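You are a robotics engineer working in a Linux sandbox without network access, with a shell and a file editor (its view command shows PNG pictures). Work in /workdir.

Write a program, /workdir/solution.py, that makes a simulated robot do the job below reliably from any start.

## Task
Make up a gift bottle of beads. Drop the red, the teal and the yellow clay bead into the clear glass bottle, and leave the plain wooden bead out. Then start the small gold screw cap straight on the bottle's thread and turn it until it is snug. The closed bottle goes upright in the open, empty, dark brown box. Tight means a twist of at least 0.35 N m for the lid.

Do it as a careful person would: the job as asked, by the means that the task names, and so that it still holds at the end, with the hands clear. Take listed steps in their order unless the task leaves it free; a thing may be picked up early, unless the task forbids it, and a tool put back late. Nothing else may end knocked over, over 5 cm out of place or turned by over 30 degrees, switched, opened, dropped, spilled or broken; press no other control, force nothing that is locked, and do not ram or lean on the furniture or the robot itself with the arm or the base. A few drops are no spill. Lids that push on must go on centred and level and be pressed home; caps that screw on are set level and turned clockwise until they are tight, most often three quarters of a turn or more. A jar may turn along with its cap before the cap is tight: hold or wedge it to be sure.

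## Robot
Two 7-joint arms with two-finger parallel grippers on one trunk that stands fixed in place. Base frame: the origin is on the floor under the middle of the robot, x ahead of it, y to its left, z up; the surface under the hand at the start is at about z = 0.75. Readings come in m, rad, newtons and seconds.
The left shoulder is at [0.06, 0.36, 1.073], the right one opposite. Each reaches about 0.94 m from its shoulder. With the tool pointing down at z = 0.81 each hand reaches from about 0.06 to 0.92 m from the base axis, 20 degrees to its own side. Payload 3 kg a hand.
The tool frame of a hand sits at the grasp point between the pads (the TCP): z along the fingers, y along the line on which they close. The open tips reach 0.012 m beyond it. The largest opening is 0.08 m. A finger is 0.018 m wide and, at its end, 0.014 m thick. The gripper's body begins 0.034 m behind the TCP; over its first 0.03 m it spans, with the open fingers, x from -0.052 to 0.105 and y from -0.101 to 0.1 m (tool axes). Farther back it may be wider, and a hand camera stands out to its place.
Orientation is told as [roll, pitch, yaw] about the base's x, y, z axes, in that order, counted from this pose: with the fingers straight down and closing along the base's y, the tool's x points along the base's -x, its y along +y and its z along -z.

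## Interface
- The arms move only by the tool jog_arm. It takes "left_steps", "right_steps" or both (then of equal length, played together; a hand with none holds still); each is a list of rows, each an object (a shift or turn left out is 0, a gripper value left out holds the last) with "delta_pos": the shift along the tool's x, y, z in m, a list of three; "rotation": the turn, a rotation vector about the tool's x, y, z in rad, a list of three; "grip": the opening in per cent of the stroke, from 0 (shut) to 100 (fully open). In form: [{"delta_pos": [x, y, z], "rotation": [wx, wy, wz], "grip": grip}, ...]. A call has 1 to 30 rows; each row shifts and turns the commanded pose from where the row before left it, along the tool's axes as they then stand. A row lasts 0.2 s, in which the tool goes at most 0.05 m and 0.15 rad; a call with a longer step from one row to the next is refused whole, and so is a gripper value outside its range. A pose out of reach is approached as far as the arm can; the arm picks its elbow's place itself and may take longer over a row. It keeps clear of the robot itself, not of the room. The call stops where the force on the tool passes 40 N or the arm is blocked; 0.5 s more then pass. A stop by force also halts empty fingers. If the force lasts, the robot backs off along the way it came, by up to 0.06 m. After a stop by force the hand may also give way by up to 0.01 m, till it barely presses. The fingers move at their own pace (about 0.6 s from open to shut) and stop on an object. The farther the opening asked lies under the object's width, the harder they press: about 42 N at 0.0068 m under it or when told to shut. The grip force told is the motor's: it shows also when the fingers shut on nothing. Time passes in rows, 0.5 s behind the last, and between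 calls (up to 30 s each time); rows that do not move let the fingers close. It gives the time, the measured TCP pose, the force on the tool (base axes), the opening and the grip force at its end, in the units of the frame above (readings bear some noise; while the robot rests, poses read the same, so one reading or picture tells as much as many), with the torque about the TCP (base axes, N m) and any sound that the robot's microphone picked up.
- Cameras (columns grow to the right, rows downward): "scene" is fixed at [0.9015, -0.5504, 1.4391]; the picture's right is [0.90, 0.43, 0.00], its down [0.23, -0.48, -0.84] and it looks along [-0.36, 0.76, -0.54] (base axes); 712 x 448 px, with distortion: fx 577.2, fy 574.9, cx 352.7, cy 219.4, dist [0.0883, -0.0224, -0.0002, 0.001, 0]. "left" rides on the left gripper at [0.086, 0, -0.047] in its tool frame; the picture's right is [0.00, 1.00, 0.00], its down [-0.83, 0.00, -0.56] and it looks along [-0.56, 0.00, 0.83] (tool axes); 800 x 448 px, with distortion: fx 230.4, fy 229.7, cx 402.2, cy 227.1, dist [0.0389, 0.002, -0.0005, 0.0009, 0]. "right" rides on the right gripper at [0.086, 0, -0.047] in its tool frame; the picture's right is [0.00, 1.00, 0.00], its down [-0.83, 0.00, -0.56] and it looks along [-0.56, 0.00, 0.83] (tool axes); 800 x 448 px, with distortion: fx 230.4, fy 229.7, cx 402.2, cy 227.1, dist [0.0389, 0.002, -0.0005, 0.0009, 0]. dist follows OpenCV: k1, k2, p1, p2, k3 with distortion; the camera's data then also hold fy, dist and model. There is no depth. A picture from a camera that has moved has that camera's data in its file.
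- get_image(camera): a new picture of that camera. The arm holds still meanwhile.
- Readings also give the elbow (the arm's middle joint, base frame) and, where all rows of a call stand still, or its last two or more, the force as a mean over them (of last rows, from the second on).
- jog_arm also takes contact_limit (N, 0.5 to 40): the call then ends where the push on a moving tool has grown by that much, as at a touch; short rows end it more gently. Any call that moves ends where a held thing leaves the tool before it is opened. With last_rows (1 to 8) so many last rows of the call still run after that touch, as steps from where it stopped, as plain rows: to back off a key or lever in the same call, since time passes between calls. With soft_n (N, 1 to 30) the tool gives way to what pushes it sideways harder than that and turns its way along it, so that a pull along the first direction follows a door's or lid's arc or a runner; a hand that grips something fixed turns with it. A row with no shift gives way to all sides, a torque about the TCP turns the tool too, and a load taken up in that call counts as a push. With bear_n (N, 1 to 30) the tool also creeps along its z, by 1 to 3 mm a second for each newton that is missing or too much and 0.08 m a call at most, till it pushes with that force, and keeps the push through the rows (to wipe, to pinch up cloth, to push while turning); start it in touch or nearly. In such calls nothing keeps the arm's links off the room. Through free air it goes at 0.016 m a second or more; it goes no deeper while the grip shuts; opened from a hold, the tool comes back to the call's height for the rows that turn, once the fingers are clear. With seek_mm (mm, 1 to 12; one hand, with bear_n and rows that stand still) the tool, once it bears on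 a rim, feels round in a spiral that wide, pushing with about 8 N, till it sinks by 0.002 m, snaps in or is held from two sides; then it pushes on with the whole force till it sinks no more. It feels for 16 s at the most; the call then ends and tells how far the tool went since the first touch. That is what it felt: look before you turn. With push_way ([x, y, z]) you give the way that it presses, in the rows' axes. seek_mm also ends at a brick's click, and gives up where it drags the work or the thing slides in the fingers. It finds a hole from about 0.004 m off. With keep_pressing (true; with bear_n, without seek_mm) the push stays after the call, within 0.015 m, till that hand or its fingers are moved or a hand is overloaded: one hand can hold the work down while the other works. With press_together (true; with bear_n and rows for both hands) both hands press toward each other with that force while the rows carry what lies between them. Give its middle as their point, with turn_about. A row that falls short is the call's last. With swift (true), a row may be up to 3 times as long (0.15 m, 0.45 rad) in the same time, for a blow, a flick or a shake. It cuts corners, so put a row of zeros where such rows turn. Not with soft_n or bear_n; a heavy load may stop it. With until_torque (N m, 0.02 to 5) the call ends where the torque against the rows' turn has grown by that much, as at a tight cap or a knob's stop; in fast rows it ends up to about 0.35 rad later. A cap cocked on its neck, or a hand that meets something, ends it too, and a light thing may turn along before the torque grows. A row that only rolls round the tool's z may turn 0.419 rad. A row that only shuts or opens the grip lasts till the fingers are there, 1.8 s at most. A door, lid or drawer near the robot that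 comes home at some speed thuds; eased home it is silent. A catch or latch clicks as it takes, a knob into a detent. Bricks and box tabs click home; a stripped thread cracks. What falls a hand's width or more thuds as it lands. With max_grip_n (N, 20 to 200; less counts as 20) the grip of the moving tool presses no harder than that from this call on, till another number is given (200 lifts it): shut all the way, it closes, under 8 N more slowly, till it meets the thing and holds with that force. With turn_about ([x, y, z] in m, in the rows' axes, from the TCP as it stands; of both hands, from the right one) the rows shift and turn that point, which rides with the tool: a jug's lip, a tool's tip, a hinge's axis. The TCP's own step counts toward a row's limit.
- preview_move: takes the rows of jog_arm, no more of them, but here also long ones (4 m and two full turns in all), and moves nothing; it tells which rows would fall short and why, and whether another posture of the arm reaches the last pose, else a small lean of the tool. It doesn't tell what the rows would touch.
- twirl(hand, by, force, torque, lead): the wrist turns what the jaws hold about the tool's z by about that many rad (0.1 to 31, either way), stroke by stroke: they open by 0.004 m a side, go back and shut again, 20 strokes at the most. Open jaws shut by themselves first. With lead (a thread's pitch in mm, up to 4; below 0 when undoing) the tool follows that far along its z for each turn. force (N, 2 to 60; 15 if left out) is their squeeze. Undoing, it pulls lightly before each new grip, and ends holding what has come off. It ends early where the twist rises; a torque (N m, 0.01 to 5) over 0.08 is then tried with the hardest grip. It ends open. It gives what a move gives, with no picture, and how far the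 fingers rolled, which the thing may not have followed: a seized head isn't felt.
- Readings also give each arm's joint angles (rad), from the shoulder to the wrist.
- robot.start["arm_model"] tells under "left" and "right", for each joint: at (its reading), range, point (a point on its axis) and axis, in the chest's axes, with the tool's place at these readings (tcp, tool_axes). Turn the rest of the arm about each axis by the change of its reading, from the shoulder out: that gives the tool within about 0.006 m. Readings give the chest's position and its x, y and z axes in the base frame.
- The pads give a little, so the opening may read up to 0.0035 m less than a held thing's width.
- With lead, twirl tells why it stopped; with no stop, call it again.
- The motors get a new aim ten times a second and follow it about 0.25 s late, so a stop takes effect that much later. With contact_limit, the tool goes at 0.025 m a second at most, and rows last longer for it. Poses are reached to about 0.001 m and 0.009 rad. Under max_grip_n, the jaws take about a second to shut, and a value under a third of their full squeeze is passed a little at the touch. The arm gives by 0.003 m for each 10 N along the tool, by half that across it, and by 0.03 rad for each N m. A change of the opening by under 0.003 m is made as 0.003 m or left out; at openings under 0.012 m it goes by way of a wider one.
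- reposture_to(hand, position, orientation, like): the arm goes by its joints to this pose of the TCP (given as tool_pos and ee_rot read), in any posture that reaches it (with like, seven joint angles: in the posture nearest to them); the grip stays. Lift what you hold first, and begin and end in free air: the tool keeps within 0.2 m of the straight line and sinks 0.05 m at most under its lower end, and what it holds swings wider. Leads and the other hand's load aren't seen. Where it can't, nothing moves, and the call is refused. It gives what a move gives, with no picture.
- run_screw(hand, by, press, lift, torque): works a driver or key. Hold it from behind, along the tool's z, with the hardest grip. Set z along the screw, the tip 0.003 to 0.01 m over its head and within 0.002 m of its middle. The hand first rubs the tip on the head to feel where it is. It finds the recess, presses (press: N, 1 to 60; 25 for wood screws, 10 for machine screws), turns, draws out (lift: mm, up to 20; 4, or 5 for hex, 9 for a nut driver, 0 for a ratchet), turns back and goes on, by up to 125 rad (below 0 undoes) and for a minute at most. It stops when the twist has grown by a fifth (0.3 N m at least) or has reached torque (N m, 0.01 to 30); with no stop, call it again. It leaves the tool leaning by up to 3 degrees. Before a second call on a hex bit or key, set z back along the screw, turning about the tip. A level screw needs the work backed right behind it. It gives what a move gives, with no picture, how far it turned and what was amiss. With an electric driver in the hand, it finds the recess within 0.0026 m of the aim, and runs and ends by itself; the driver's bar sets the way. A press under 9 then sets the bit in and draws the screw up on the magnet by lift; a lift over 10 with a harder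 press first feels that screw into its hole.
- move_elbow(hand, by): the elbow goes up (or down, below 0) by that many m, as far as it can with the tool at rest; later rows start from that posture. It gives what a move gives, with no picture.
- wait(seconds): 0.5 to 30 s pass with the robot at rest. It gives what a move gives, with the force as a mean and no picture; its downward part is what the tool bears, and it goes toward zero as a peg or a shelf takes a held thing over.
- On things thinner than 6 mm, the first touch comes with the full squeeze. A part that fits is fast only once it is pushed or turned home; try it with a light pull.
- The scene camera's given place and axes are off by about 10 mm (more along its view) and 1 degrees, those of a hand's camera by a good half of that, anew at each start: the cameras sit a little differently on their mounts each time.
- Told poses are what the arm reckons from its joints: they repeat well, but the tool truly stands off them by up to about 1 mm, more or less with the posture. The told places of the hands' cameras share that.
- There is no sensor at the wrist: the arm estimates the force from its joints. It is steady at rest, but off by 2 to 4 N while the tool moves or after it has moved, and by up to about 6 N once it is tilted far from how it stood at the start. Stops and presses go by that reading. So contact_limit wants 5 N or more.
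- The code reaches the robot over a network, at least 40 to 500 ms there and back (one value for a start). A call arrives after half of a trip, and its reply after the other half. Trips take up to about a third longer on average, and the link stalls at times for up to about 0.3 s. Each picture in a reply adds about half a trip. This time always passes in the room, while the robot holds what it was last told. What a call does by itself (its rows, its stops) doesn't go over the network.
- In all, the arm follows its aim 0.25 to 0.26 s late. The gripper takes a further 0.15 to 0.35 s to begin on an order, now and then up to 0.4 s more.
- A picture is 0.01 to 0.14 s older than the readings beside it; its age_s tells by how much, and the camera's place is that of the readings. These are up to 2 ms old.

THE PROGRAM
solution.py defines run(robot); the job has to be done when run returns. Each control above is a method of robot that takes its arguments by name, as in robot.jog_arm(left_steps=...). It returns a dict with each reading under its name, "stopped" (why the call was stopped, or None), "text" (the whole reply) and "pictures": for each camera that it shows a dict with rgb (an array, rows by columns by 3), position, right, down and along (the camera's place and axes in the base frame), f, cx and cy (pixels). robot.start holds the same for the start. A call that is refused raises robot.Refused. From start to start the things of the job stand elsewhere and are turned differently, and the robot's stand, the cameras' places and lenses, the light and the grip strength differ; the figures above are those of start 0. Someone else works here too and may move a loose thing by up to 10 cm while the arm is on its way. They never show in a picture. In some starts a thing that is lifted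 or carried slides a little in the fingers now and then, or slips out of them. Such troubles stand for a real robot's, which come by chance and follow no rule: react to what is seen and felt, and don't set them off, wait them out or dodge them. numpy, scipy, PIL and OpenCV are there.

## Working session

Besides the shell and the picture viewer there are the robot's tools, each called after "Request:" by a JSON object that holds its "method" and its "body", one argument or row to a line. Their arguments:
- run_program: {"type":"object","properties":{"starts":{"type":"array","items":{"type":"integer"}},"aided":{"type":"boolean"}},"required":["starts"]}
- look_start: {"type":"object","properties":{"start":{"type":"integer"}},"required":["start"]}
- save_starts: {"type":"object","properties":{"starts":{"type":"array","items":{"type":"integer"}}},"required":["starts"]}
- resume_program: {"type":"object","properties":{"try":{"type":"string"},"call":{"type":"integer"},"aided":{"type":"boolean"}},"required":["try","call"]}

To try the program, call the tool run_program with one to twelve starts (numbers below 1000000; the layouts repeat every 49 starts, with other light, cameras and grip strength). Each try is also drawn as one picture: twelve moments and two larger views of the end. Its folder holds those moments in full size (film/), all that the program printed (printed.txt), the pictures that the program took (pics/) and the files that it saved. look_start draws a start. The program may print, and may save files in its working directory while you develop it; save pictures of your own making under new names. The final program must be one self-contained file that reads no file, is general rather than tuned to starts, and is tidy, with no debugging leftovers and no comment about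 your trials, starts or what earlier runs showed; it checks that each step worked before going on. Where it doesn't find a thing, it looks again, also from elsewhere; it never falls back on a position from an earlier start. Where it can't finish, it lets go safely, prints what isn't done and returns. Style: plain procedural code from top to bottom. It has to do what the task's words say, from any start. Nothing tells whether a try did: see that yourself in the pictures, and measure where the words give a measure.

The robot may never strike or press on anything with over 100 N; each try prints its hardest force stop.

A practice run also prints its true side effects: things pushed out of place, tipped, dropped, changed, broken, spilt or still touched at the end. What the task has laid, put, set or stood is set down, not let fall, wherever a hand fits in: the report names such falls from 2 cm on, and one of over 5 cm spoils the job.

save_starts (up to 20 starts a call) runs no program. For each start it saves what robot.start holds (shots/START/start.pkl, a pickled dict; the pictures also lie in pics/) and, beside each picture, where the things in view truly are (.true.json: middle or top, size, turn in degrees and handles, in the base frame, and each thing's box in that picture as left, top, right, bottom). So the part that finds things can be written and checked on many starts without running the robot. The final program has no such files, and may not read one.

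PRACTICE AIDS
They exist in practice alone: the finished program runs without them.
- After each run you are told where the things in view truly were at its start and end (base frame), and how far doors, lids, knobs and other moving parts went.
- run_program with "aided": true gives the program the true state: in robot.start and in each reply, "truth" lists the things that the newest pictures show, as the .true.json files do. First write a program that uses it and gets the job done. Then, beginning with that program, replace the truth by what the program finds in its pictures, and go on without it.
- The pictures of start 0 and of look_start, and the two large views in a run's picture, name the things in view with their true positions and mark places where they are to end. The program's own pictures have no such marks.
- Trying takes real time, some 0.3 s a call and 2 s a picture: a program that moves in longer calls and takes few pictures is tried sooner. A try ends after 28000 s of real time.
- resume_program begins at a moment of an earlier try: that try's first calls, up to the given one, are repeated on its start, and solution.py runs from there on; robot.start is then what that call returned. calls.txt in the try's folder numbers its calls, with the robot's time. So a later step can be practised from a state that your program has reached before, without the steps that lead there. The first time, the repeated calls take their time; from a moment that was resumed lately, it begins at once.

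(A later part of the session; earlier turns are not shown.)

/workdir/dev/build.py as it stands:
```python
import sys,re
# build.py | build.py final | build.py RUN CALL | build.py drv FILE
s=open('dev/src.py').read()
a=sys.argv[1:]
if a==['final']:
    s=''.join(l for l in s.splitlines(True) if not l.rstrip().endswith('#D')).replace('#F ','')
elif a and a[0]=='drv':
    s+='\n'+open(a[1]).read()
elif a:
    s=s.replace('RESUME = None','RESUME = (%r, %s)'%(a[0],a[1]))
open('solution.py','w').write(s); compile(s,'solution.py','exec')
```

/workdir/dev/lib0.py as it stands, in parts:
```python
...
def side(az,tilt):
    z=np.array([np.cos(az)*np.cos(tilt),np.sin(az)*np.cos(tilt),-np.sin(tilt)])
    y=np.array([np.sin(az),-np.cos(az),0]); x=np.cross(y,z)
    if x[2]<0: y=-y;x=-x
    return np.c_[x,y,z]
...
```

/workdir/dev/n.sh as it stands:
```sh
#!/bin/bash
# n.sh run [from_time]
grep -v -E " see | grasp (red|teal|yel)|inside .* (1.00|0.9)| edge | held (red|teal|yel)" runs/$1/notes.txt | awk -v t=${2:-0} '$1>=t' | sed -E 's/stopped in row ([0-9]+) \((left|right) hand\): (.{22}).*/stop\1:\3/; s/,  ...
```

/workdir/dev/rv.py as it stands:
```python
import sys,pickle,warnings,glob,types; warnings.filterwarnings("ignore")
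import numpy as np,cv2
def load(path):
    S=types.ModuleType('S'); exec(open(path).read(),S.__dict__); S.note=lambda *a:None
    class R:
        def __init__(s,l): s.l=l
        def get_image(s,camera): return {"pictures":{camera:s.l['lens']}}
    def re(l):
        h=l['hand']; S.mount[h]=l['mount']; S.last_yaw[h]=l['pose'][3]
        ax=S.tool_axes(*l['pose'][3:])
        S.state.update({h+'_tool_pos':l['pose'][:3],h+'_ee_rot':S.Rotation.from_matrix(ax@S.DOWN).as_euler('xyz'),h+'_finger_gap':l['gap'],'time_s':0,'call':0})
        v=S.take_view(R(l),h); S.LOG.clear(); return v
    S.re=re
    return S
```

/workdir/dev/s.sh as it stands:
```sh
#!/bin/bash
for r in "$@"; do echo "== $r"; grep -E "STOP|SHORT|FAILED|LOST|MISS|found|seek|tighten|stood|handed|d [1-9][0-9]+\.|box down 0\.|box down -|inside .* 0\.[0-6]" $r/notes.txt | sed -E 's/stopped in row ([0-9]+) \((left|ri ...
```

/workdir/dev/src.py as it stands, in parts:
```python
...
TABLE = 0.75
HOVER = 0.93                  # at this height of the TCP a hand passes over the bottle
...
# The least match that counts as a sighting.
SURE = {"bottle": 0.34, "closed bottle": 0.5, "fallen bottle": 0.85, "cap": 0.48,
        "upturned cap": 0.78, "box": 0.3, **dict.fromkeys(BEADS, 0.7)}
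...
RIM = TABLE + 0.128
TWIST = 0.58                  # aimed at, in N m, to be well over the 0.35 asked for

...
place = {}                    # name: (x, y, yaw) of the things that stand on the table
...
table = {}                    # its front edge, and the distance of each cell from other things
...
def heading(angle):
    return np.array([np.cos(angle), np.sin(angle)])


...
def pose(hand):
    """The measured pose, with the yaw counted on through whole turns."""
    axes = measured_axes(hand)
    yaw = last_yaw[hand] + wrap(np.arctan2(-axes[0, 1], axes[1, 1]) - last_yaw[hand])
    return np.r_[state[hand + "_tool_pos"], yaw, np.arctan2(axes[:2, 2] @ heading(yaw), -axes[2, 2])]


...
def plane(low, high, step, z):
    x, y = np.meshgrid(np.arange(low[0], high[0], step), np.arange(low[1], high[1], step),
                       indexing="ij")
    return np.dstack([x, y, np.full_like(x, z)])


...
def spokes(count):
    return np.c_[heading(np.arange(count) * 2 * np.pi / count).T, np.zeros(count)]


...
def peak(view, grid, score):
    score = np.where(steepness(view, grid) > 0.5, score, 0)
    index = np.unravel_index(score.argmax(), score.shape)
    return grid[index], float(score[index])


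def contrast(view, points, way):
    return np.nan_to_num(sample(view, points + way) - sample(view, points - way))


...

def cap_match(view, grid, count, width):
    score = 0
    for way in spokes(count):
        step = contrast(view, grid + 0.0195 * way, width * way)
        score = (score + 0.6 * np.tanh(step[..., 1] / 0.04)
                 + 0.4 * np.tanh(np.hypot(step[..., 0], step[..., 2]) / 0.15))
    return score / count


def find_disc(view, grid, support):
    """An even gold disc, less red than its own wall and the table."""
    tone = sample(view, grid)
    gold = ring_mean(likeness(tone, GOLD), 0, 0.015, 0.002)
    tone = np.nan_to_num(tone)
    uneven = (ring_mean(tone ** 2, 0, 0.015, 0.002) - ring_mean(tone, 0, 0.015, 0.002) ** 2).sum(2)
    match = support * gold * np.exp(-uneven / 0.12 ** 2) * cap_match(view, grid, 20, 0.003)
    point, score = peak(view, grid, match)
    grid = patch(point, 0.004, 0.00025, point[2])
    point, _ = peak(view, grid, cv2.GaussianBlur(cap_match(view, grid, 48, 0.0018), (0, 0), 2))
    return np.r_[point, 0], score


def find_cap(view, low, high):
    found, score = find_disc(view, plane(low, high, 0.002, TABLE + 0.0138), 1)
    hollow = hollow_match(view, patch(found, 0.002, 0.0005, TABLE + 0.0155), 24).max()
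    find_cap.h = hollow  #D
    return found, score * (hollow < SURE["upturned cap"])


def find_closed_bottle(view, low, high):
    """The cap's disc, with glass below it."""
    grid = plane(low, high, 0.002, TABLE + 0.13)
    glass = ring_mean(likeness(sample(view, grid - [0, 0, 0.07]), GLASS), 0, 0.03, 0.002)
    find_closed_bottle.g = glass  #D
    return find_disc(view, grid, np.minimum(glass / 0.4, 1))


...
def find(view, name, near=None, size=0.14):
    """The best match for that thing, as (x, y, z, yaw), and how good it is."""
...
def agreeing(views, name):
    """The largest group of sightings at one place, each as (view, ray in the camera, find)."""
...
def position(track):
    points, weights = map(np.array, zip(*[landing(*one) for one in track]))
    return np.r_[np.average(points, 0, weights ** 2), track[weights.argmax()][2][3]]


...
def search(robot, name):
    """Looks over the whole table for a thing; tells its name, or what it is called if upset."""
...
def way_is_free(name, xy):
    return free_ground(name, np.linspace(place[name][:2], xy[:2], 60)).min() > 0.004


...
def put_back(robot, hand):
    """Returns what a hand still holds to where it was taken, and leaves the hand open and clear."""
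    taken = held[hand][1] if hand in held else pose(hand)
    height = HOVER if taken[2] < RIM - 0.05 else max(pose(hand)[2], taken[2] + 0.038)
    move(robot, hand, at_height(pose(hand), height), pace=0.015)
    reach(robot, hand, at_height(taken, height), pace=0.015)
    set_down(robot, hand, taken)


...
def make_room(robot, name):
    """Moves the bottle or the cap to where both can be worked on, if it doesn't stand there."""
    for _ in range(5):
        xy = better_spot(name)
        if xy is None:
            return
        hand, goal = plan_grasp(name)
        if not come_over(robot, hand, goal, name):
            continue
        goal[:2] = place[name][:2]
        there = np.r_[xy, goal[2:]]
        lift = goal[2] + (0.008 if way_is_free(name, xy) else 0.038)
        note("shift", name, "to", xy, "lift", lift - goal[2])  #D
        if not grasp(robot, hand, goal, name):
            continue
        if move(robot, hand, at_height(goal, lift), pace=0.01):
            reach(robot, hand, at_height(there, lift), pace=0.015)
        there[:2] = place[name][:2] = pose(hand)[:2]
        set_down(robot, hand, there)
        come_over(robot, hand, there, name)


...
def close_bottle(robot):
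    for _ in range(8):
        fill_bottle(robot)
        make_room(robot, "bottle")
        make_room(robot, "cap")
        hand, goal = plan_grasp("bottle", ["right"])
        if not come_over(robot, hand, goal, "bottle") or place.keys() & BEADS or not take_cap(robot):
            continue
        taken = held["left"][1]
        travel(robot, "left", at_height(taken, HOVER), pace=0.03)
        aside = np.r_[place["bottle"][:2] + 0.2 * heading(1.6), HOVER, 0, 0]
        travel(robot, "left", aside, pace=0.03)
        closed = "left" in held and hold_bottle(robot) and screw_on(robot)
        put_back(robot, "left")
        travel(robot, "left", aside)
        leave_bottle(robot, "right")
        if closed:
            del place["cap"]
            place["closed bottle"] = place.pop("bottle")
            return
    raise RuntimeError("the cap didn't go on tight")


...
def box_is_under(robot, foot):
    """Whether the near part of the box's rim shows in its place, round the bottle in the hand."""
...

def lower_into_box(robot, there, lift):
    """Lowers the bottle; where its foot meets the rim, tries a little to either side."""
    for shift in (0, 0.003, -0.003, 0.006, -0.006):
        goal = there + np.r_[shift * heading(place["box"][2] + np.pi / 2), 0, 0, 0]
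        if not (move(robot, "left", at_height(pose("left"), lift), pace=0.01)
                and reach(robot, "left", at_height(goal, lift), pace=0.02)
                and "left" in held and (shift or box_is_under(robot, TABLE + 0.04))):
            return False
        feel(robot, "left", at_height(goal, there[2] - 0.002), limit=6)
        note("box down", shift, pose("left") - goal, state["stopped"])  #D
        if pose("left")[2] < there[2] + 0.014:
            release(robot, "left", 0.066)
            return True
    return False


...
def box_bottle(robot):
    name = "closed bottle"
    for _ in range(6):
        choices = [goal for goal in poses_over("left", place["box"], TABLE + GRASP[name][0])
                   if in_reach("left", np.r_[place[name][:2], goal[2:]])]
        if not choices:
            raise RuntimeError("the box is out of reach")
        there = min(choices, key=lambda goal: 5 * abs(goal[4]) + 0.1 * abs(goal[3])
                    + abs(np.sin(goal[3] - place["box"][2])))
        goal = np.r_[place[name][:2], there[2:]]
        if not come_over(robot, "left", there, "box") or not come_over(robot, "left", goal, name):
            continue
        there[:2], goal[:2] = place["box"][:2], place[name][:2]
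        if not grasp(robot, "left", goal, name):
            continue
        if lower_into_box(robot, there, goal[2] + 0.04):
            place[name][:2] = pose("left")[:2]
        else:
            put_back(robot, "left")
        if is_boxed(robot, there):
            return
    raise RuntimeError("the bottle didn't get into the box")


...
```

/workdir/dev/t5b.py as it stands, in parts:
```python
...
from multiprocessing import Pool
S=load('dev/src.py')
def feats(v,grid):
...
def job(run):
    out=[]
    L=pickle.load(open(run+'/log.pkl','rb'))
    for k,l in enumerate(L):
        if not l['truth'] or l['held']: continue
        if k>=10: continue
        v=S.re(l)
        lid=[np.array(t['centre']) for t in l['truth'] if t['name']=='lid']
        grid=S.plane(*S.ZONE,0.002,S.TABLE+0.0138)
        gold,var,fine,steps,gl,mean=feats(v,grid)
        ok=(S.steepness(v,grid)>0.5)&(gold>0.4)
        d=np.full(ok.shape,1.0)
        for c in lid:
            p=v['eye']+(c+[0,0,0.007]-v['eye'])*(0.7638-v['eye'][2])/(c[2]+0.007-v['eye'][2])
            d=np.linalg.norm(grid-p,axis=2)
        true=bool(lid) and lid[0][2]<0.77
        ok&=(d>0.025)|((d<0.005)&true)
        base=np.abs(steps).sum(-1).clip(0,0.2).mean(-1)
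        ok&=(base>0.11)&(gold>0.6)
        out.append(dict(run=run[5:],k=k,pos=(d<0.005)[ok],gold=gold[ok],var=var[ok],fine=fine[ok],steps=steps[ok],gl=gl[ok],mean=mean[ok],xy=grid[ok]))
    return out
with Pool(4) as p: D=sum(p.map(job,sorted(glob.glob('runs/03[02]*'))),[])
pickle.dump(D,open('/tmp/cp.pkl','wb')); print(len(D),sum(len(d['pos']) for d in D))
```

```bash
cd /workdir && python - <<'E'
s=open('dev/src.py').read()
def rep(a,b,n=1):
    global s
    assert s.count(a)==n,(a,s.count(a))
    s=s.replace(a,b)
rep('''def find_disc(view, grid, support):
    """An even gold disc, less red than its own wall and the table."""
''','''def find_disc(view, grid, outline):
    """An even gold disc among the cells where the outline matches."""
''')
rep('''    tone = np.nan_to_num(tone)
    uneven''','''    tone = np.nan_to_num(tone) * np.float32([0.5, 1, 1])
    uneven''')
rep('''    match = support * gold * np.exp(-uneven / 0.12 ** 2) * cap_match(view, grid, 20, 0.003)
    point, score = peak(view, grid, match)
''','''    point, score = peak(view, grid, outline * gold * np.exp(-uneven / 0.12 ** 2))
''')
rep('''def cap_match(view, grid, count, width):
''','''def cap_match(view, grid, count, width):
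    """The cap's top is less red than its own wall and the table."""
''')
rep('''    found, score = find_disc(view, plane(low, high, 0.002, TABLE + 0.0138), 1)
''','''    grid = plane(low, high, 0.002, TABLE + 0.0138)
    found, score = find_disc(view, grid, cap_match(view, grid, 20, 0.003))
''')
rep('''    find_cap.h = hollow  #D
''','')
rep('''    """The cap's disc, with glass below it."""''','''    """The cap's disc, with an edge all round and glass below it."""''')
rep('''    find_closed_bottle.g = glass  #D
    return find_disc(view, grid, np.minimum(glass / 0.4, 1))
''','''    steps = np.array([contrast(view, grid + 0.0195 * way, 0.003 * way) for way in spokes(20)])
    edge = np.tanh(np.linalg.norm(steps / [0.2, 0.05, 0.2], axis=-1)).mean(0)
    return find_disc(view, grid, edge ** 3 * np.minimum(glass / 0.4, 1))
''')
rep('"closed bottle": 0.5,','"closed bottle": 0.62,')
rep('''TWIST = 0.58 ''','''LOW_LIFT, HIGH_LIFT = 0.016, 0.044      # for a carry over bare table, and over things or the box's rim
TWIST = 0.58 ''')
rep('max(pose(hand)[2], taken[2] + 0.038)','max(pose(hand)[2], taken[2] + HIGH_LIFT)')
rep('(0.008 if way_is_free(name, xy) else 0.038)','(LOW_LIFT if way_is_free(name, xy) else HIGH_LIFT)')
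rep('box_is_under(robot, TABLE + 0.04)','box_is_under(robot, TABLE + HIGH_LIFT)')
rep('lower_into_box(robot, there, goal[2] + 0.04)','lower_into_box(robot, there)')
rep('''def lower_into_box(robot, there, lift):
    """Lowers the bottle; where its foot meets the rim, tries a little to either side."""
''','''def lower_into_box(robot, there):
    """Lowers the bottle; where its foot meets the rim, tries a little to either side."""
    lift = there[2] + HIGH_LIFT
''')
rep('''        aside = np.r_[place["bottle"][:2] + 0.2 * heading(1.6), HOVER, 0, 0]
''','''        x, y = place["bottle"][:2]
        aside = np.array([max(x, table["edge"] + 0.17), y + 0.2, HOVER, 0, 0])
''')
open('dev/src.py','w').write(s)
E
cat > dev/t7.py <<'E'
import sys; sys.path.insert(0,'dev')
from rv import *
S=load('dev/src.py')
P=[];U=[]
for run in sorted(glob.glob('runs/03[02]*')):
    L=pickle.load(open(run+'/log.pkl','rb'))
    out=[]
    for k,l in enumerate(L):
        lid=[t for t in l['truth'] or [] if t['name']=='lid']
        if not lid or l['held']: continue
        c=np.array(lid[0]['centre'])
        if c[2]>0.86 and np.linalg.norm(c[:2]-l['pose'][:2])<0.02:
            f,s=S.find(S.re(l),'closed bottle',c,0.14); out.append('%.2f/%.1f'%(s,np.linalg.norm(f[:2]-c[:2])*1e3))
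        if lid[0]['tilt']>170:
            v=S.re(l); U.append((S.find(v,'cap',c,0.016)[1]))
    views=[S.re(dict(l,mount=L[-1]['mount'] if 0 else next((m['mount'] for m in L[10:] if m['hand']==l['hand']),l['mount']))) for l in L[:10]]
    tr=S.agreeing(views,'cap'); print(run[5:],len(tr),S.position(tr)[:2].round(3),out)
print(np.sort(U)[::-1][:8].round(2))
E
python dev/t7.py
```

```text
030_start10 9 [0.67 0.1 ] ['0.76/0.6', '0.86/2.0', '0.84/2.2']
030_start11 9 [0.67  0.101] ['0.85/0.3', '0.75/3.5', '0.72/3.1']
030_start12 8 [0.67  0.001] ['0.92/1.7', '0.92/2.0', '0.78/3.1', '0.79/3.4']
030_start4 9 [0.718 0.051] ['0.87/2.3', '0.76/1.3', '0.77/1.3']
030_start6 10 [0.72  0.001] ['0.93/2.7', '0.96/2.5', '0.96/2.8']
030_start7 9 [0.669 0.051] ['0.92/1.1', '0.90/0.8', '0.91/0.8']
030_start8 9 [0.67  0.101] ['0.94/1.5', '0.88/0.7', '0.88/0.6']
030_start9 9 [0.67 0.05] ['0.85/2.7', '0.82/2.5', '0.82/2.8']
032_start13 8 [ 0.669 -0.   ] ['0.76/1.5', '0.90/1.8', '0.70/3.4', '0.70/3.4']
032_start14 10 [0.72  0.001] []
032_start15 9 [0.67 0.05] ['0.87/0.6', '0.84/0.7', '0.72/1.5', '0.73/1.2']
032_start16 9 [0.669 0.051] ['0.90/2.1', '0.91/1.8', '0.94/3.0', '0.94/3.3']
032_start17 9 [0.669 0.1  ] ['0.94/2.0', '0.88/2.0', '0.87/2.2']
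032_start18 9 [0.719 0.052] ['0.90/1.8', '0.92/2.7', '0.93/2.8']
032_start19 9 [0.669 0.051] ['0.84/1.5', '0.82/1.8', '0.83/1.7']
032_start20 7 [0.67  0.001] ['0.81/0.7', '0.90/1.6', '0.90/1.3']
032_start21 9 [0.72 0.1 ] ['0.80/0.4', '0.77/1.8', '0.76/1.6']
[0.35 0.32 0.32 0.26 0.21 0.21 0.2  0.2 ]
```

```bash
cd /workdir && python dev/build.py
```

```text
(no output)
```

Request:
{"method": "run_program", "body": {
  "starts": [14,22,23,24,25,26,27,28,29],
  "aided": true
}}

```text
start 14: the program ran to its end; ended at 416 s after 228 calls; force stops 0; side effects: none; picture: runs/033_start14/film.png
truly, at the start (base frame, m): clay bead middle [0.626, 0.135, 0.758], turned 99.0 degrees; gift bottle middle [0.592, 0.011, 0.814], turned -84.0 degrees; clay bead middle [0.588, -0.457, 0.758], turned -53.0 degrees; clay bead middle [0.705, -0.055, 0.758], turned 33.0 degrees; kraft gift box inside top [0.723, 0.307, 0.752], turned 155.0 degrees; kraft gift box middle [0.723, 0.307, 0.765], turned 155.0 degrees; wood bead middle [0.64, -0.38, 0.758], turned 0.0 degrees; lid middle [0.72, 0.0, 0.758], turned 0.0 degrees
truly, at the end (base frame, m): clay bead middle [0.73, 0.3, 0.764], turned 105.0 degrees; gift bottle middle [0.724, 0.307, 0.816], turned -85.0 degrees; clay bead middle [0.709, 0.297, 0.766], turned -94.0 degrees; clay bead middle [0.726, 0.326, 0.766], turned -134.0 degrees; kraft gift box inside top [0.723, 0.307, 0.752], turned 154.0 degrees; lid middle [0.724, 0.307, 0.875], turned 81.0 degrees; wood bead middle [0.64, -0.38, 0.758], turned 0.0 degrees; kraft gift box middle [0.723, 0.307, 0.765], turned 154.0 degrees
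truly, parts that move: roller embosser folder turns from 0 (shut) to 110 (open) degrees: -0 at the start, -0 to -0 on the way, -0 at the end; roller embosser plate slides from 0 (shut) to 250 (open) mm: 0 at the start, 0 to 0 on the way, 0 at the end
done

start 22: the program ran to its end; ended at 388 s after 222 calls; force stops 0; side effects: none; picture: runs/033_start22/film.png
truly, at the start (base frame, m): clay bead middle [0.706, -0.11, 0.758], turned -178.0 degrees; gift bottle middle [0.785, -0.2, 0.814], turned 141.0 degrees; clay bead middle [0.782, -0.063, 0.758], turned 36.0 degrees; clay bead middle [0.614, -0.298, 0.758], turned -155.0 degrees; kraft gift box inside top [0.729, 0.38, 0.752], turned -111.0 degrees; wood bead middle [0.64, -0.38, 0.758], turned 0.0 degrees
truly, at the end (base frame, m): clay bead middle [0.721, 0.37, 0.766], turned 55.0 degrees; gift bottle middle [0.73, 0.38, 0.816], turned 147.0 degrees; clay bead middle [0.741, 0.367, 0.766], turned 26.0 degrees; clay bead middle [0.734, 0.394, 0.766], turned -69.0 degrees; kraft gift box inside top [0.729, 0.38, 0.752], turned -111.0 degrees; lid middle [0.73, 0.38, 0.875], turned -54.0 degrees; wood bead middle [0.64, -0.38, 0.758], turned 0.0 degrees; kraft gift box middle [0.729, 0.38, 0.765], turned -111.0 degrees
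done

start 23: the program ran to its end; ended at 369 s after 199 calls; force stops 0; side effects: none; picture: runs/033_start23/film.png
truly, at the start (base frame, m): clay bead middle [0.671, -0.148, 0.758], turned -2.0 degrees; gift bottle middle [0.783, -0.26, 0.814], turned -6.0 degrees; clay bead middle [0.803, -0.198, 0.758], turned 105.0 degrees; clay bead middle [0.684, -0.284, 0.758], turned 26.0 degrees; kraft gift box inside top [0.682, 0.192, 0.752], turned 85.0 degrees; lid middle [0.72, 0.1, 0.758], turned 0.0 degrees; kraft gift box middle [0.682, 0.192, 0.765], turned 85.0 degrees; wood bead middle [0.64, -0.28, 0.758], turned 0.0 degrees; wooden plaque middle [0.865, 0.215, 0.756], turned -90.0 degrees; separated paint bottle middle [0.945, 0.25, 0.8], turned -90.0 degrees; badge front middle [0.87, -0.03, 0.754], turned -90.0 degrees; wooden rosette middle [0.96, 0.09, 0.754], turned -90.0 degrees
truly, at the end (base frame, m): clay bead middle [0.664, 0.199, 0.764], turned -76.0 degrees; gift bottle middle [0.681, 0.194, 0.816], turned -7.0 degrees; clay bead middle [0.682, 0.18, 0.766], turned 51.0 degrees; clay bead middle [0.683, 0.209, 0.766], turned -126.0 degrees; kraft gift box inside top [0.682, 0.192, 0.752], turned 85.0 degrees; lid middle [0.681, 0.194, 0.875], turned -177.0 degrees; wood bead middle [0.64, -0.28, 0.758], turned 0.0 degrees
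truly, parts that move: roller embosser plate slides from 0 (shut) to 250 (open) mm: 0 at the start, 0 to 0 on the way, 0 at the end; roller embosser folder turns from 0 (shut) to 110 (open) degrees: -0 at the start, -0 to -0 on the way, -0 at the end
done

start 24: the program ran to its end; ended at 363 s after 193 calls; force stops 0; side effects: none; picture: runs/033_start24/film.png
truly, at the start (base frame, m): clay bead middle [0.698, -0.062, 0.758], turned -27.0 degrees; gift bottle middle [0.628, -0.122, 0.814], turned 179.0 degrees; clay bead middle [0.617, -0.346, 0.758], turned 93.0 degrees; clay bead middle [0.646, -0.448, 0.758], turned -173.0 degrees; kraft gift box inside top [0.663, 0.142, 0.752], turned 62.0 degrees; wood bead middle [0.64, -0.38, 0.758], turned 0.0 degrees
truly, at the end (base frame, m): clay bead middle [0.659, 0.14, 0.764], turned 80.0 degrees; gift bottle middle [0.663, 0.142, 0.816], turned 179.0 degrees; clay bead middle [0.677, 0.15, 0.766], turned -21.0 degrees; clay bead middle [0.662, 0.143, 0.78], turned -165.0 degrees; kraft gift box inside top [0.663, 0.142, 0.752], turned 62.0 degrees; wood bead middle [0.64, -0.38, 0.758], turned 0.0 degrees; lid middle [0.663, 0.142, 0.875], turned 88.0 degrees
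truly, parts that move: roller embosser folder turns from 0 (shut) to 110 (open) degrees: -0 at the start, -0 to -0 on the way, -0 at the end; roller embosser plate slides from 0 (shut) to 250 (open) mm: 0 at the start, 0 to 0 on the way, 0 at the end
done

start 25: the program ran to its end; ended at 395 s after 222 calls; force stops 0; side effects: none; picture: runs/033_start25/film.png
truly, at the start (base frame, m): clay bead middle [0.552, 0.08, 0.758], turned 170.0 degrees; gift bottle middle [0.669, -0.238, 0.814], turned 70.0 degrees; clay bead middle [0.736, -0.293, 0.758], turned 103.0 degrees; clay bead middle [0.638, -0.404, 0.758], turned 62.0 degrees; kraft gift box inside top [0.795, 0.009, 0.752], turned 23.0 degrees; lid middle [0.67, 0.05, 0.758], turned 0.0 degrees; wooden plaque middle [0.815, 0.165, 0.756], turned -90.0 degrees; kraft gift box middle [0.795, 0.009, 0.765], turned 23.0 degrees; separated paint bottle middle [0.895, 0.2, 0.8], turned -90.0 degrees; wood bead middle [0.59, -0.33, 0.758], turned 0.0 degrees; badge front middle [0.82, -0.08, 0.754], turned -90.0 degrees; wooden rosette middle [0.91, 0.04, 0.754], turned -90.0 degrees; separated paint bottle middle [0.94, 0.25, 0.8], turned -90.0 degrees
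truly, at the end (base frame, m): clay bead middle [0.784, 0.017, 0.764], turned -159.0 degrees; gift bottle middle [0.794, 0.01, 0.816], turned 70.0 degrees; clay bead middle [0.812, 0.012, 0.766], turned 29.0 degrees; clay bead middle [0.801, -0.005, 0.764], turned 118.0 degrees; kraft gift box inside top [0.795, 0.009, 0.752], turned 23.0 degrees; wood bead middle [0.59, -0.33, 0.758], turned 0.0 degrees
truly, parts that move: glue gun trigger slides from 0 (shut) to 14 (open) mm: -0 at the start, -0 to -0 on the way, -0 at the end; roller embosser folder turns from 0 (shut) to 110 (open) degrees: -0 at the start, -0 to -0 on the way, -0 at the end; roller embosser plate slides from 0 (shut) to 250 (open) mm: 0 at the start, 0 to 0 on the way, 0 at the end
done

start 26: the program ran to its end; ended at 417 s after 231 calls; force stops 0; side effects: none; picture: runs/033_start26/film.png
truly, at the start (base frame, m): clay bead middle [0.752, 0.114, 0.758], turned -19.0 degrees; gift bottle middle [0.785, -0.041, 0.814], turned -48.0 degrees; clay bead middle [0.572, -0.099, 0.758], turned 28.0 degrees; clay bead middle [0.782, -0.298, 0.758], turned 122.0 degrees; kraft gift box inside top [0.733, 0.347, 0.752], turned 118.0 degrees; wood bead middle [0.64, -0.33, 0.758], turned 0.0 degrees; kraft gift box middle [0.733, 0.347, 0.765], turned 118.0 degrees; badge back middle [0.87, -0.16, 0.753], turned -90.0 degrees; plain card middle [0.9, -0.27, 0.75], turned -90.0 degrees
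truly, at the end (base frame, m): clay bead middle [0.742, 0.36, 0.764], turned -2.0 degrees; gift bottle middle [0.735, 0.348, 0.816], turned -48.0 degrees; clay bead middle [0.732, 0.336, 0.766], turned -93.0 degrees; clay bead middle [0.72, 0.357, 0.766], turned 61.0 degrees; kraft gift box inside top [0.733, 0.347, 0.752], turned 118.0 degrees; lid middle [0.735, 0.348, 0.875], turned -151.0 degrees; wood bead middle [0.64, -0.33, 0.758], turned 0.0 degrees; kraft gift box middle [0.733, 0.347, 0.765], turned 118.0 degrees
truly, parts that move: glue gun base power switch turns from -7 (shut) to 7 (open) degrees: -7 at the start, -7 to -7 on the way, -7 at the end; roller embosser plate slides from 0 (shut) to 250 (open) mm: 0 at the start, 0 to 0 on the way, 0 at the end; resin lamp start button slides from 0 (shut) to 2 (open) mm: -0 at the start, -0 to -0 on the way, -0 at the end
done

start 27: the program ran to its end; ended at 391 s after 238 calls; force stops 0; side effects: none; picture: runs/033_start27/film.png
truly, at the start (base frame, m): clay bead middle [0.565, 0.165, 0.758], turned 128.0 degrees; gift bottle middle [0.653, -0.125, 0.814], turned 90.0 degrees; clay bead middle [0.709, 0.001, 0.758], turned -143.0 degrees; clay bead middle [0.531, -0.43, 0.758], turned 43.0 degrees; kraft gift box inside top [0.653, 0.397, 0.752], turned -74.0 degrees; wood bead middle [0.59, -0.33, 0.758], turned 0.0 degrees; kraft gift box middle [0.653, 0.397, 0.765], turned -74.0 degrees; gift tag middle [0.83, -0.395, 0.751], turned -90.0 degrees; lid middle [0.67, 0.05, 0.758], turned 0.0 degrees; plain card middle [0.85, -0.27, 0.75], turned -90.0 degrees
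truly, at the end (base frame, m): clay bead middle [0.661, 0.378, 0.766], turned 130.0 degrees; gift bottle middle [0.655, 0.395, 0.816], turned 89.0 degrees; clay bead middle [0.674, 0.395, 0.764], turned -103.0 degrees; clay bead middle [0.654, 0.412, 0.766], turned 152.0 degrees; kraft gift box inside top [0.653, 0.397, 0.752], turned -74.0 degrees; lid middle [0.655, 0.395, 0.875], turned 86.0 degrees; wood bead middle [0.59, -0.33, 0.758], turned 0.0 degrees; kraft gift box middle [0.653, 0.397, 0.765], turned -74.0 degrees
truly, parts that move: glue gun trigger slides from 0 (shut) to 14 (open) mm: -0 at the start, -0 to -0 on the way, -0 at the end; roller embosser folder turns from 0 (shut) to 110 (open) degrees: -0 at the start, -0 to -0 on the way, -0 at the end; roller embosser plate slides from 0 (shut) to 250 (open) mm: 0 at the start, 0 to 0 on the way, 0 at the end
done

start 28: the program ran to its end; ended at 364 s after 236 calls; force stops 0; side effects: none; picture: runs/033_start28/film.png
truly, at the start (base frame, m): clay bead middle [0.625, -0.244, 0.758], turned 97.0 degrees; gift bottle middle [0.63, -0.088, 0.814], turned 94.0 degrees; clay bead middle [0.563, -0.121, 0.758], turned -171.0 degrees; clay bead middle [0.578, -0.193, 0.758], turned 83.0 degrees; kraft gift box inside top [0.611, 0.126, 0.752], turned -108.0 degrees; wood bead middle [0.59, -0.38, 0.758], turned 0.0 degrees
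truly, at the end (base frame, m): clay bead middle [0.602, 0.13, 0.764], turned 89.0 degrees; gift bottle middle [0.613, 0.128, 0.816], turned 88.0 degrees; clay bead middle [0.625, 0.141, 0.766], turned 115.0 degrees; clay bead middle [0.614, 0.112, 0.766], turned -146.0 degrees; kraft gift box inside top [0.611, 0.126, 0.752], turned -108.0 degrees; wood bead middle [0.59, -0.38, 0.758], turned 0.0 degrees; lid middle [0.613, 0.128, 0.875], turned 169.0 degrees
truly, parts that move: paint shaker power switch turns from -7 (shut) to 7 (open) degrees: -7 at the start, -7 to -7 on the way, -7 at the end
done

start 29: the program ran to its end; ended at 314 s after 197 calls; force stops 0; side effects: none; picture: runs/033_start29/film.png
truly, at the start (base frame, m): clay bead middle [0.527, -0.166, 0.758], turned -168.0 degrees; gift bottle middle [0.677, -0.27, 0.814], turned -163.0 degrees; clay bead middle [0.601, -0.148, 0.758], turned 11.0 degrees; clay bead middle [0.579, -0.369, 0.758], turned 52.0 degrees; kraft gift box inside top [0.858, 0.298, 0.752], turned -93.0 degrees; wood bead middle [0.59, -0.33, 0.758], turned 0.0 degrees; lid middle [0.67, 0.05, 0.758], turned 0.0 degrees
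truly, at the end (base frame, m): clay bead middle [0.86, 0.319, 0.766], turned 178.0 degrees; gift bottle middle [0.857, 0.3, 0.816], turned -163.0 degrees; clay bead middle [0.865, 0.3, 0.764], turned -51.0 degrees; clay bead middle [0.84, 0.298, 0.766], turned 52.0 degrees; kraft gift box inside top [0.858, 0.298, 0.752], turned -93.0 degrees; wood bead middle [0.59, -0.33, 0.758], turned 0.0 degrees
truly, parts that move: glue gun trigger slides from 0 (shut) to 14 (open) mm: -0 at the start, -0 to -0 on the way, -0 at the end; roller embosser folder turns from 0 (shut) to 110 (open) degrees: -0 at the start, -0 to -0 on the way, -0 at the end; roller embosser plate slides from 0 (shut) to 250 (open) mm: 0 at the start, 0 to 0 on the way, 0 at the end; resin lamp start button slides from 0 (shut) to 2 (open) mm: -0 at the start, -0 to -0 on the way, -0 at the end; paint shaker power switch turns from -7 (shut) to 7 (open) degrees: -7 at the start, -7 to -7 on the way, -7 at the end; resin lamp tray slides from 0 (shut) to 115 (open) mm: 0 at the start, 0 to 0 on the way, 0 at the end; paint shaker cup slides from 0 (shut) to 3 (open) mm: -0 at the start, -0 to -0 on the way, -0 at the end; resin lamp power switch turns from -7 (shut) to 7 (open) degrees: -7 at the start, -7 to -7 on the way, -7 at the end
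done
```

```bash
cd /workdir && dev/s.sh runs/033_start*; dev/n.sh 033_start25 330; dev/n.sh 033_start29 260
```

```text
== runs/033_start14
 312 #170 seek [0.613 -0.1442 0.885 0.847 0.002] [1.8 -0.4 -9.3] None [-2.6 5.4 10.1]
 354 #190 tighten ..0.56 0.6 shed 0.52 0.8818
== runs/033_start22
 105 #60 GRASP FAILED red bead [0.7049 -0.1104 0.7648 0.372 -0.004] None
 112 #66 see red bead [0.7895 -0.1532 0.0] s 1.00 d 94.9 err [-0.5 0.8]
 292 #166 seek [0.6099 0.1131 0.8831 1.173 0.002] [2.6 0.9 -9.5] stop3:it sank and bears agai
 325 #180 tighten ..0.54 0.59 shed 0.44 0.881
 353 #198 see closed bottle [0.6164 0.1053 0.0] s 0.89 d 11.2 err [0.4 -0.7]
== runs/033_start23
 282 #152 seek [0.6246 -0.0268 0.8857 0.992 -0.004] [-0.8 -0.8 -5.1] None [-1.1 0.9 8.7]
 317 #167 tighten [0.56 0.66] shed 0.67 0.8813
== runs/033_start24
 308 #161 tighten [0.52 0.6] shed 0.58 0.8818
== runs/033_start25
 293 #164 seek [0.6351 -0.1181 0.8827 0.913 0.002] [-1.9 -3.0 -9.3] stop3:it sank and bears agai
 336 #186 tighten ..0.56 0.62 shed 0.51 0.8813
== runs/033_start26
 358 #197 tighten ..0.42 0.66 shed 0.72 0.8818
== runs/033_start27
 276 #158 tighten [0.01 -0.02 -0.01 -0.03 -0.01 -0.0 -0.02 -0.01] shed 0.05 0.8815
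 300 #177 tighten ..0.57 0.62 shed 0.64 0.8815
 341 #203 STOP left stop4:the held thing left th
 341 #203 LOST closed bottle [0.6516 -0.0653 0.9169 -1.313 0.002]
 346 #208 MISS closed bottle 0.10
 349 #212 see closed bottle [0.6531 -0.1013 0.0] s 0.91 d 36.0 err [-0.9 -0.3]
== runs/033_start28
  60 #39 see bottle [0.6031 -0.05 0.0] s 0.45 d 46.3 err [0.1 0.0]
 279 #186 seek [0.6079 -0.1448 0.8836 0.862 -0.007] [1.5 0.1 -9.1] stop3:it sank and bears agai
 316 #204 tighten ..0.54 0.65 shed 0.53 0.882
== runs/033_start29
 265 #164 tighten ..0.5 0.58 shed 0.58 0.882
 336 #186 tighten [0.04 0.14 0.29 0.32 0.43 0.44 0.49 0.54 0.55 0.56 0.62] shed 0.51 0.8813
 373 #209 grasp closed bottle left [0.6359 -0.1142 0.875 0.34 0.2] gap 0.0394 F 36.1
 379 #213 held closed bottle ([12.6 -0.2 59.3] 0)
 379 #213 box under [-1.0 1.0] 0.3728
 382 #214 box down 0 [0.0007 -0.0002 0.0018 0.0002 0.001] stop8:the force on the tool 
 386 #219 box under [-0.0 1.5] 0.3825
 265 #164 tighten [0.27 0.28 0.36 0.38 0.42 0.5 0.58] shed 0.58 0.882
 296 #186 grasp closed bottle left [0.5643 -0.0399 0.8745 -0.7649 0.1] gap 0.0396 F 43.2
 303 #189 held closed bottle ([6.6 -1.0 60.5] 0)
 303 #189 box under [-0.5 -1.0] 0.4739
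 305 #190 box down 0 [0.0008 -0.0001 0.0023 0.0019 -0.002] stop8:the force on the tool 
 308 #194 box under [-1.0 -0.5] 0.4529
```

View /workdir/runs/033_start25/film.png

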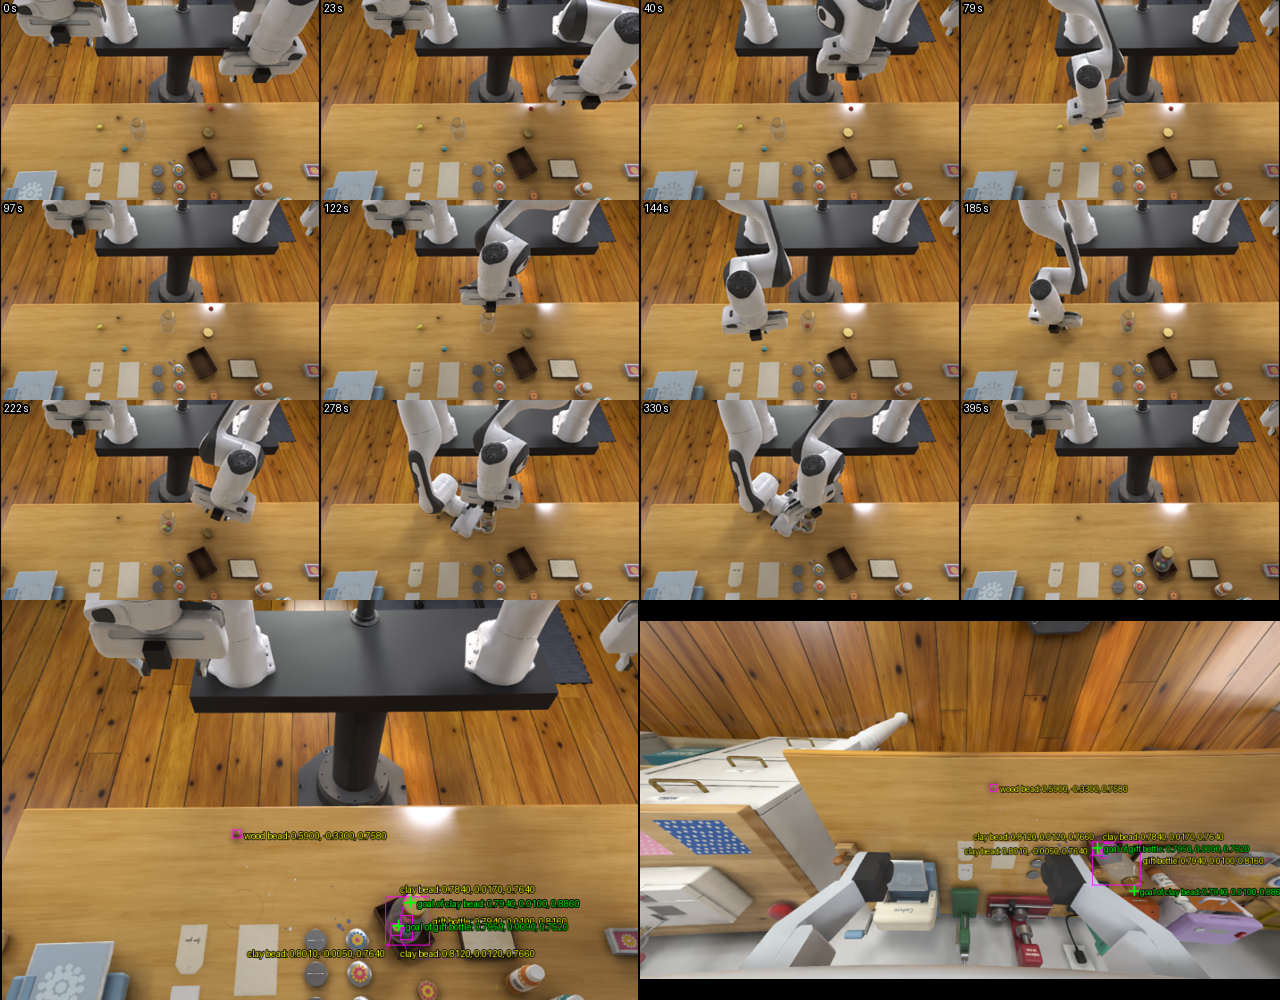

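```bash
cd /workdir && cat > dev/t8.py <<'E'
import pickle,sys,glob,re,numpy as np
for run in sorted(glob.glob('runs/03[0-9]*')):
    try: R=pickle.load(open(run+'/replies.pkl','rb'))
    except Exception: continue
    N=open(run+'/notes.txt').read().splitlines()
    for j,line in enumerate(N):
        m=re.match(r'\s*\d+ #(\d+) touch',line)
        if not m: continue
        i=int(m[1]); see=[x for x in N[:j] if 'see bottle' in x][-1]
        seen=np.array(eval(re.search(r'bottle (\[.*?\])',see)[1]))[:2]
        g=lambda r,n:[np.array(t['centre']) for t in r['truth'] if t['name']==n]
        r0=R[i-1][1]; r=R[i][1]
        try:
            cap,b=g(r0,'lid')[0],g(r0,'gift bottle')[0]; cap1,b1=g(r,'lid')[0],g(r,'gift bottle')[0]
        except IndexError: print(run,'unseen'); continue
        f=lambda v:'%5.1f %5.1f'%tuple(v[:2]*1e3)
        print('%-12s'%run[5:],'seen-true',f(seen-b[:2]),'| tcp-seen',f(np.array(r['left_tool_pos'])[:2]-seen),'| cap-tcp',f(cap-np.array(r0['left_tool_pos'])),'| cap-bottle',f(cap1-b1),'z %.4f'%r['left_tool_pos'][2],'tilt',[t['tilt'] for t in r['truth'] if t['name'] in('lid','gift bottle')],'SEEK' if 'seek' in N[j+1] else '')
E
python dev/t8.py
```

```text
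030_start10  seen-true   0.5  -0.8 | tcp-seen  -0.2  -0.4 | cap-tcp   0.3   0.1 | cap-bottle   1.0  -1.0 z 0.8961 tilt [0, 1] SEEK
030_start11  seen-true   0.2  -0.4 | tcp-seen  -0.3   0.0 | cap-tcp  -0.1  -0.5 | cap-bottle   0.0   0.0 z 0.8855 tilt [0, 0] 
030_start12  seen-true   0.9   0.9 | tcp-seen  -0.1  -0.1 | cap-tcp  -0.2   0.2 | cap-bottle   0.0   0.0 z 0.8829 tilt [0, 0] 
030_start4   seen-true  -2.2   0.8 | tcp-seen   0.1   0.2 | cap-tcp   1.2   0.5 | cap-bottle  -1.0   2.0 z 0.8936 tilt [0, 0] SEEK
030_start6   seen-true   0.2  -0.2 | tcp-seen   0.1   0.1 | cap-tcp   0.3  -0.4 | cap-bottle   0.0   0.0 z 0.8863 tilt [0, 0] 
030_start7   seen-true   0.1  -0.1 | tcp-seen   0.0   0.5 | cap-tcp  -2.5  -3.0 | cap-bottle  -2.0  -3.0 z 0.8928 tilt [0, 0] SEEK
030_start8   seen-true  -0.3   0.3 | tcp-seen   0.4  -0.3 | cap-tcp  -0.2   0.5 | cap-bottle   0.0   0.0 z 0.8827 tilt [0, 0] 
030_start9   seen-true   0.7  -1.4 | tcp-seen   0.5  -0.1 | cap-tcp  -0.9  -0.1 | cap-bottle   1.0  -2.0 z 0.8932 tilt [0, 1] SEEK
032_start13  seen-true  -0.4  -1.4 | tcp-seen   0.5  -0.9 | cap-tcp   0.0  -0.7 | cap-bottle   0.0  -3.0 z 0.8931 tilt [0, 0] SEEK
032_start15  seen-true  -0.9   0.0 | tcp-seen   0.2   0.2 | cap-tcp  -0.2   0.2 | cap-bottle   0.0   0.0 z 0.8845 tilt [0, 0] 
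032_start16  seen-true  -0.8   0.2 | tcp-seen   0.2  -0.5 | cap-tcp   0.7   0.4 | cap-bottle  -1.0   0.0 z 0.8831 tilt [0, 0] 
032_start17  seen-true  -0.9  -0.6 | tcp-seen   0.1   0.1 | cap-tcp   0.1   0.3 | cap-bottle  -1.0   0.0 z 0.8835 tilt [0, 0] 
032_start18  seen-true  -0.4   0.9 | tcp-seen   0.4  -0.1 | cap-tcp  -0.7  -0.4 | cap-bottle   0.0   0.0 z 0.8850 tilt [0, 0] 
032_start19  seen-true  -0.1   0.9 | tcp-seen   0.0  -0.4 | cap-tcp  -0.2   0.0 | cap-bottle   0.0   0.0 z 0.8830 tilt [0, 0] 
032_start20  seen-true  -0.7  -1.0 | tcp-seen   0.5   0.3 | cap-tcp   0.6  -0.2 | cap-bottle   0.0   0.0 z 0.8832 tilt [0, 0] 
032_start21  seen-true  -0.6  -0.5 | tcp-seen   0.2   0.0 | cap-tcp  -0.8   0.5 | cap-bottle   0.0   0.0 z 0.8835 tilt [0, 0] 
033_start14  seen-true  -0.5   0.1 | tcp-seen   0.7   0.1 | cap-tcp  -0.7  -0.7 | cap-bottle   0.0  -1.0 z 0.8943 tilt [0, 10] SEEK
033_start22  seen-true  -1.3   0.3 | tcp-seen  -0.4  -0.1 | cap-tcp  -0.7  -0.7 | cap-bottle  -2.0   0.0 z 0.8926 tilt [1, 0] SEEK
033_start23  seen-true  -0.7  -0.3 | tcp-seen   0.1  -0.7 | cap-tcp   0.2   0.1 | cap-bottle   0.0  -1.0 z 0.8908 tilt [0, 1] SEEK
033_start24  seen-true  -0.5   0.0 | tcp-seen   0.1  -0.3 | cap-tcp   0.2  -0.2 | cap-bottle   0.0   0.0 z 0.8835 tilt [0, 0] 
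033_start25  seen-true   0.4   1.0 | tcp-seen   0.6  -0.1 | cap-tcp   0.9   1.5 | cap-bottle   2.0   2.0 z 0.8920 tilt [0, 0] SEEK
033_start26  seen-true   0.6   0.7 | tcp-seen   0.4   0.0 | cap-tcp  -0.4  -0.9 | cap-bottle   0.0   0.0 z 0.8828 tilt [0, 0] 
033_start27  seen-true  -0.9  -0.3 | tcp-seen   0.6   0.3 | cap-tcp   0.1   0.4 | cap-bottle   0.0   0.0 z 0.8837 tilt [0, 0] 
033_start28  seen-true  -1.0   0.2 | tcp-seen  -0.6  -0.1 | cap-tcp  -0.7   0.2 | cap-bottle  -2.0   0.0 z 0.8927 tilt [0, 1] SEEK
033_start29  seen-true  -0.4   0.1 | tcp-seen   0.0   0.5 | cap-tcp   0.3  -0.7 | cap-bottle   0.0   0.0 z 0.8838 tilt [0, 0] 
```

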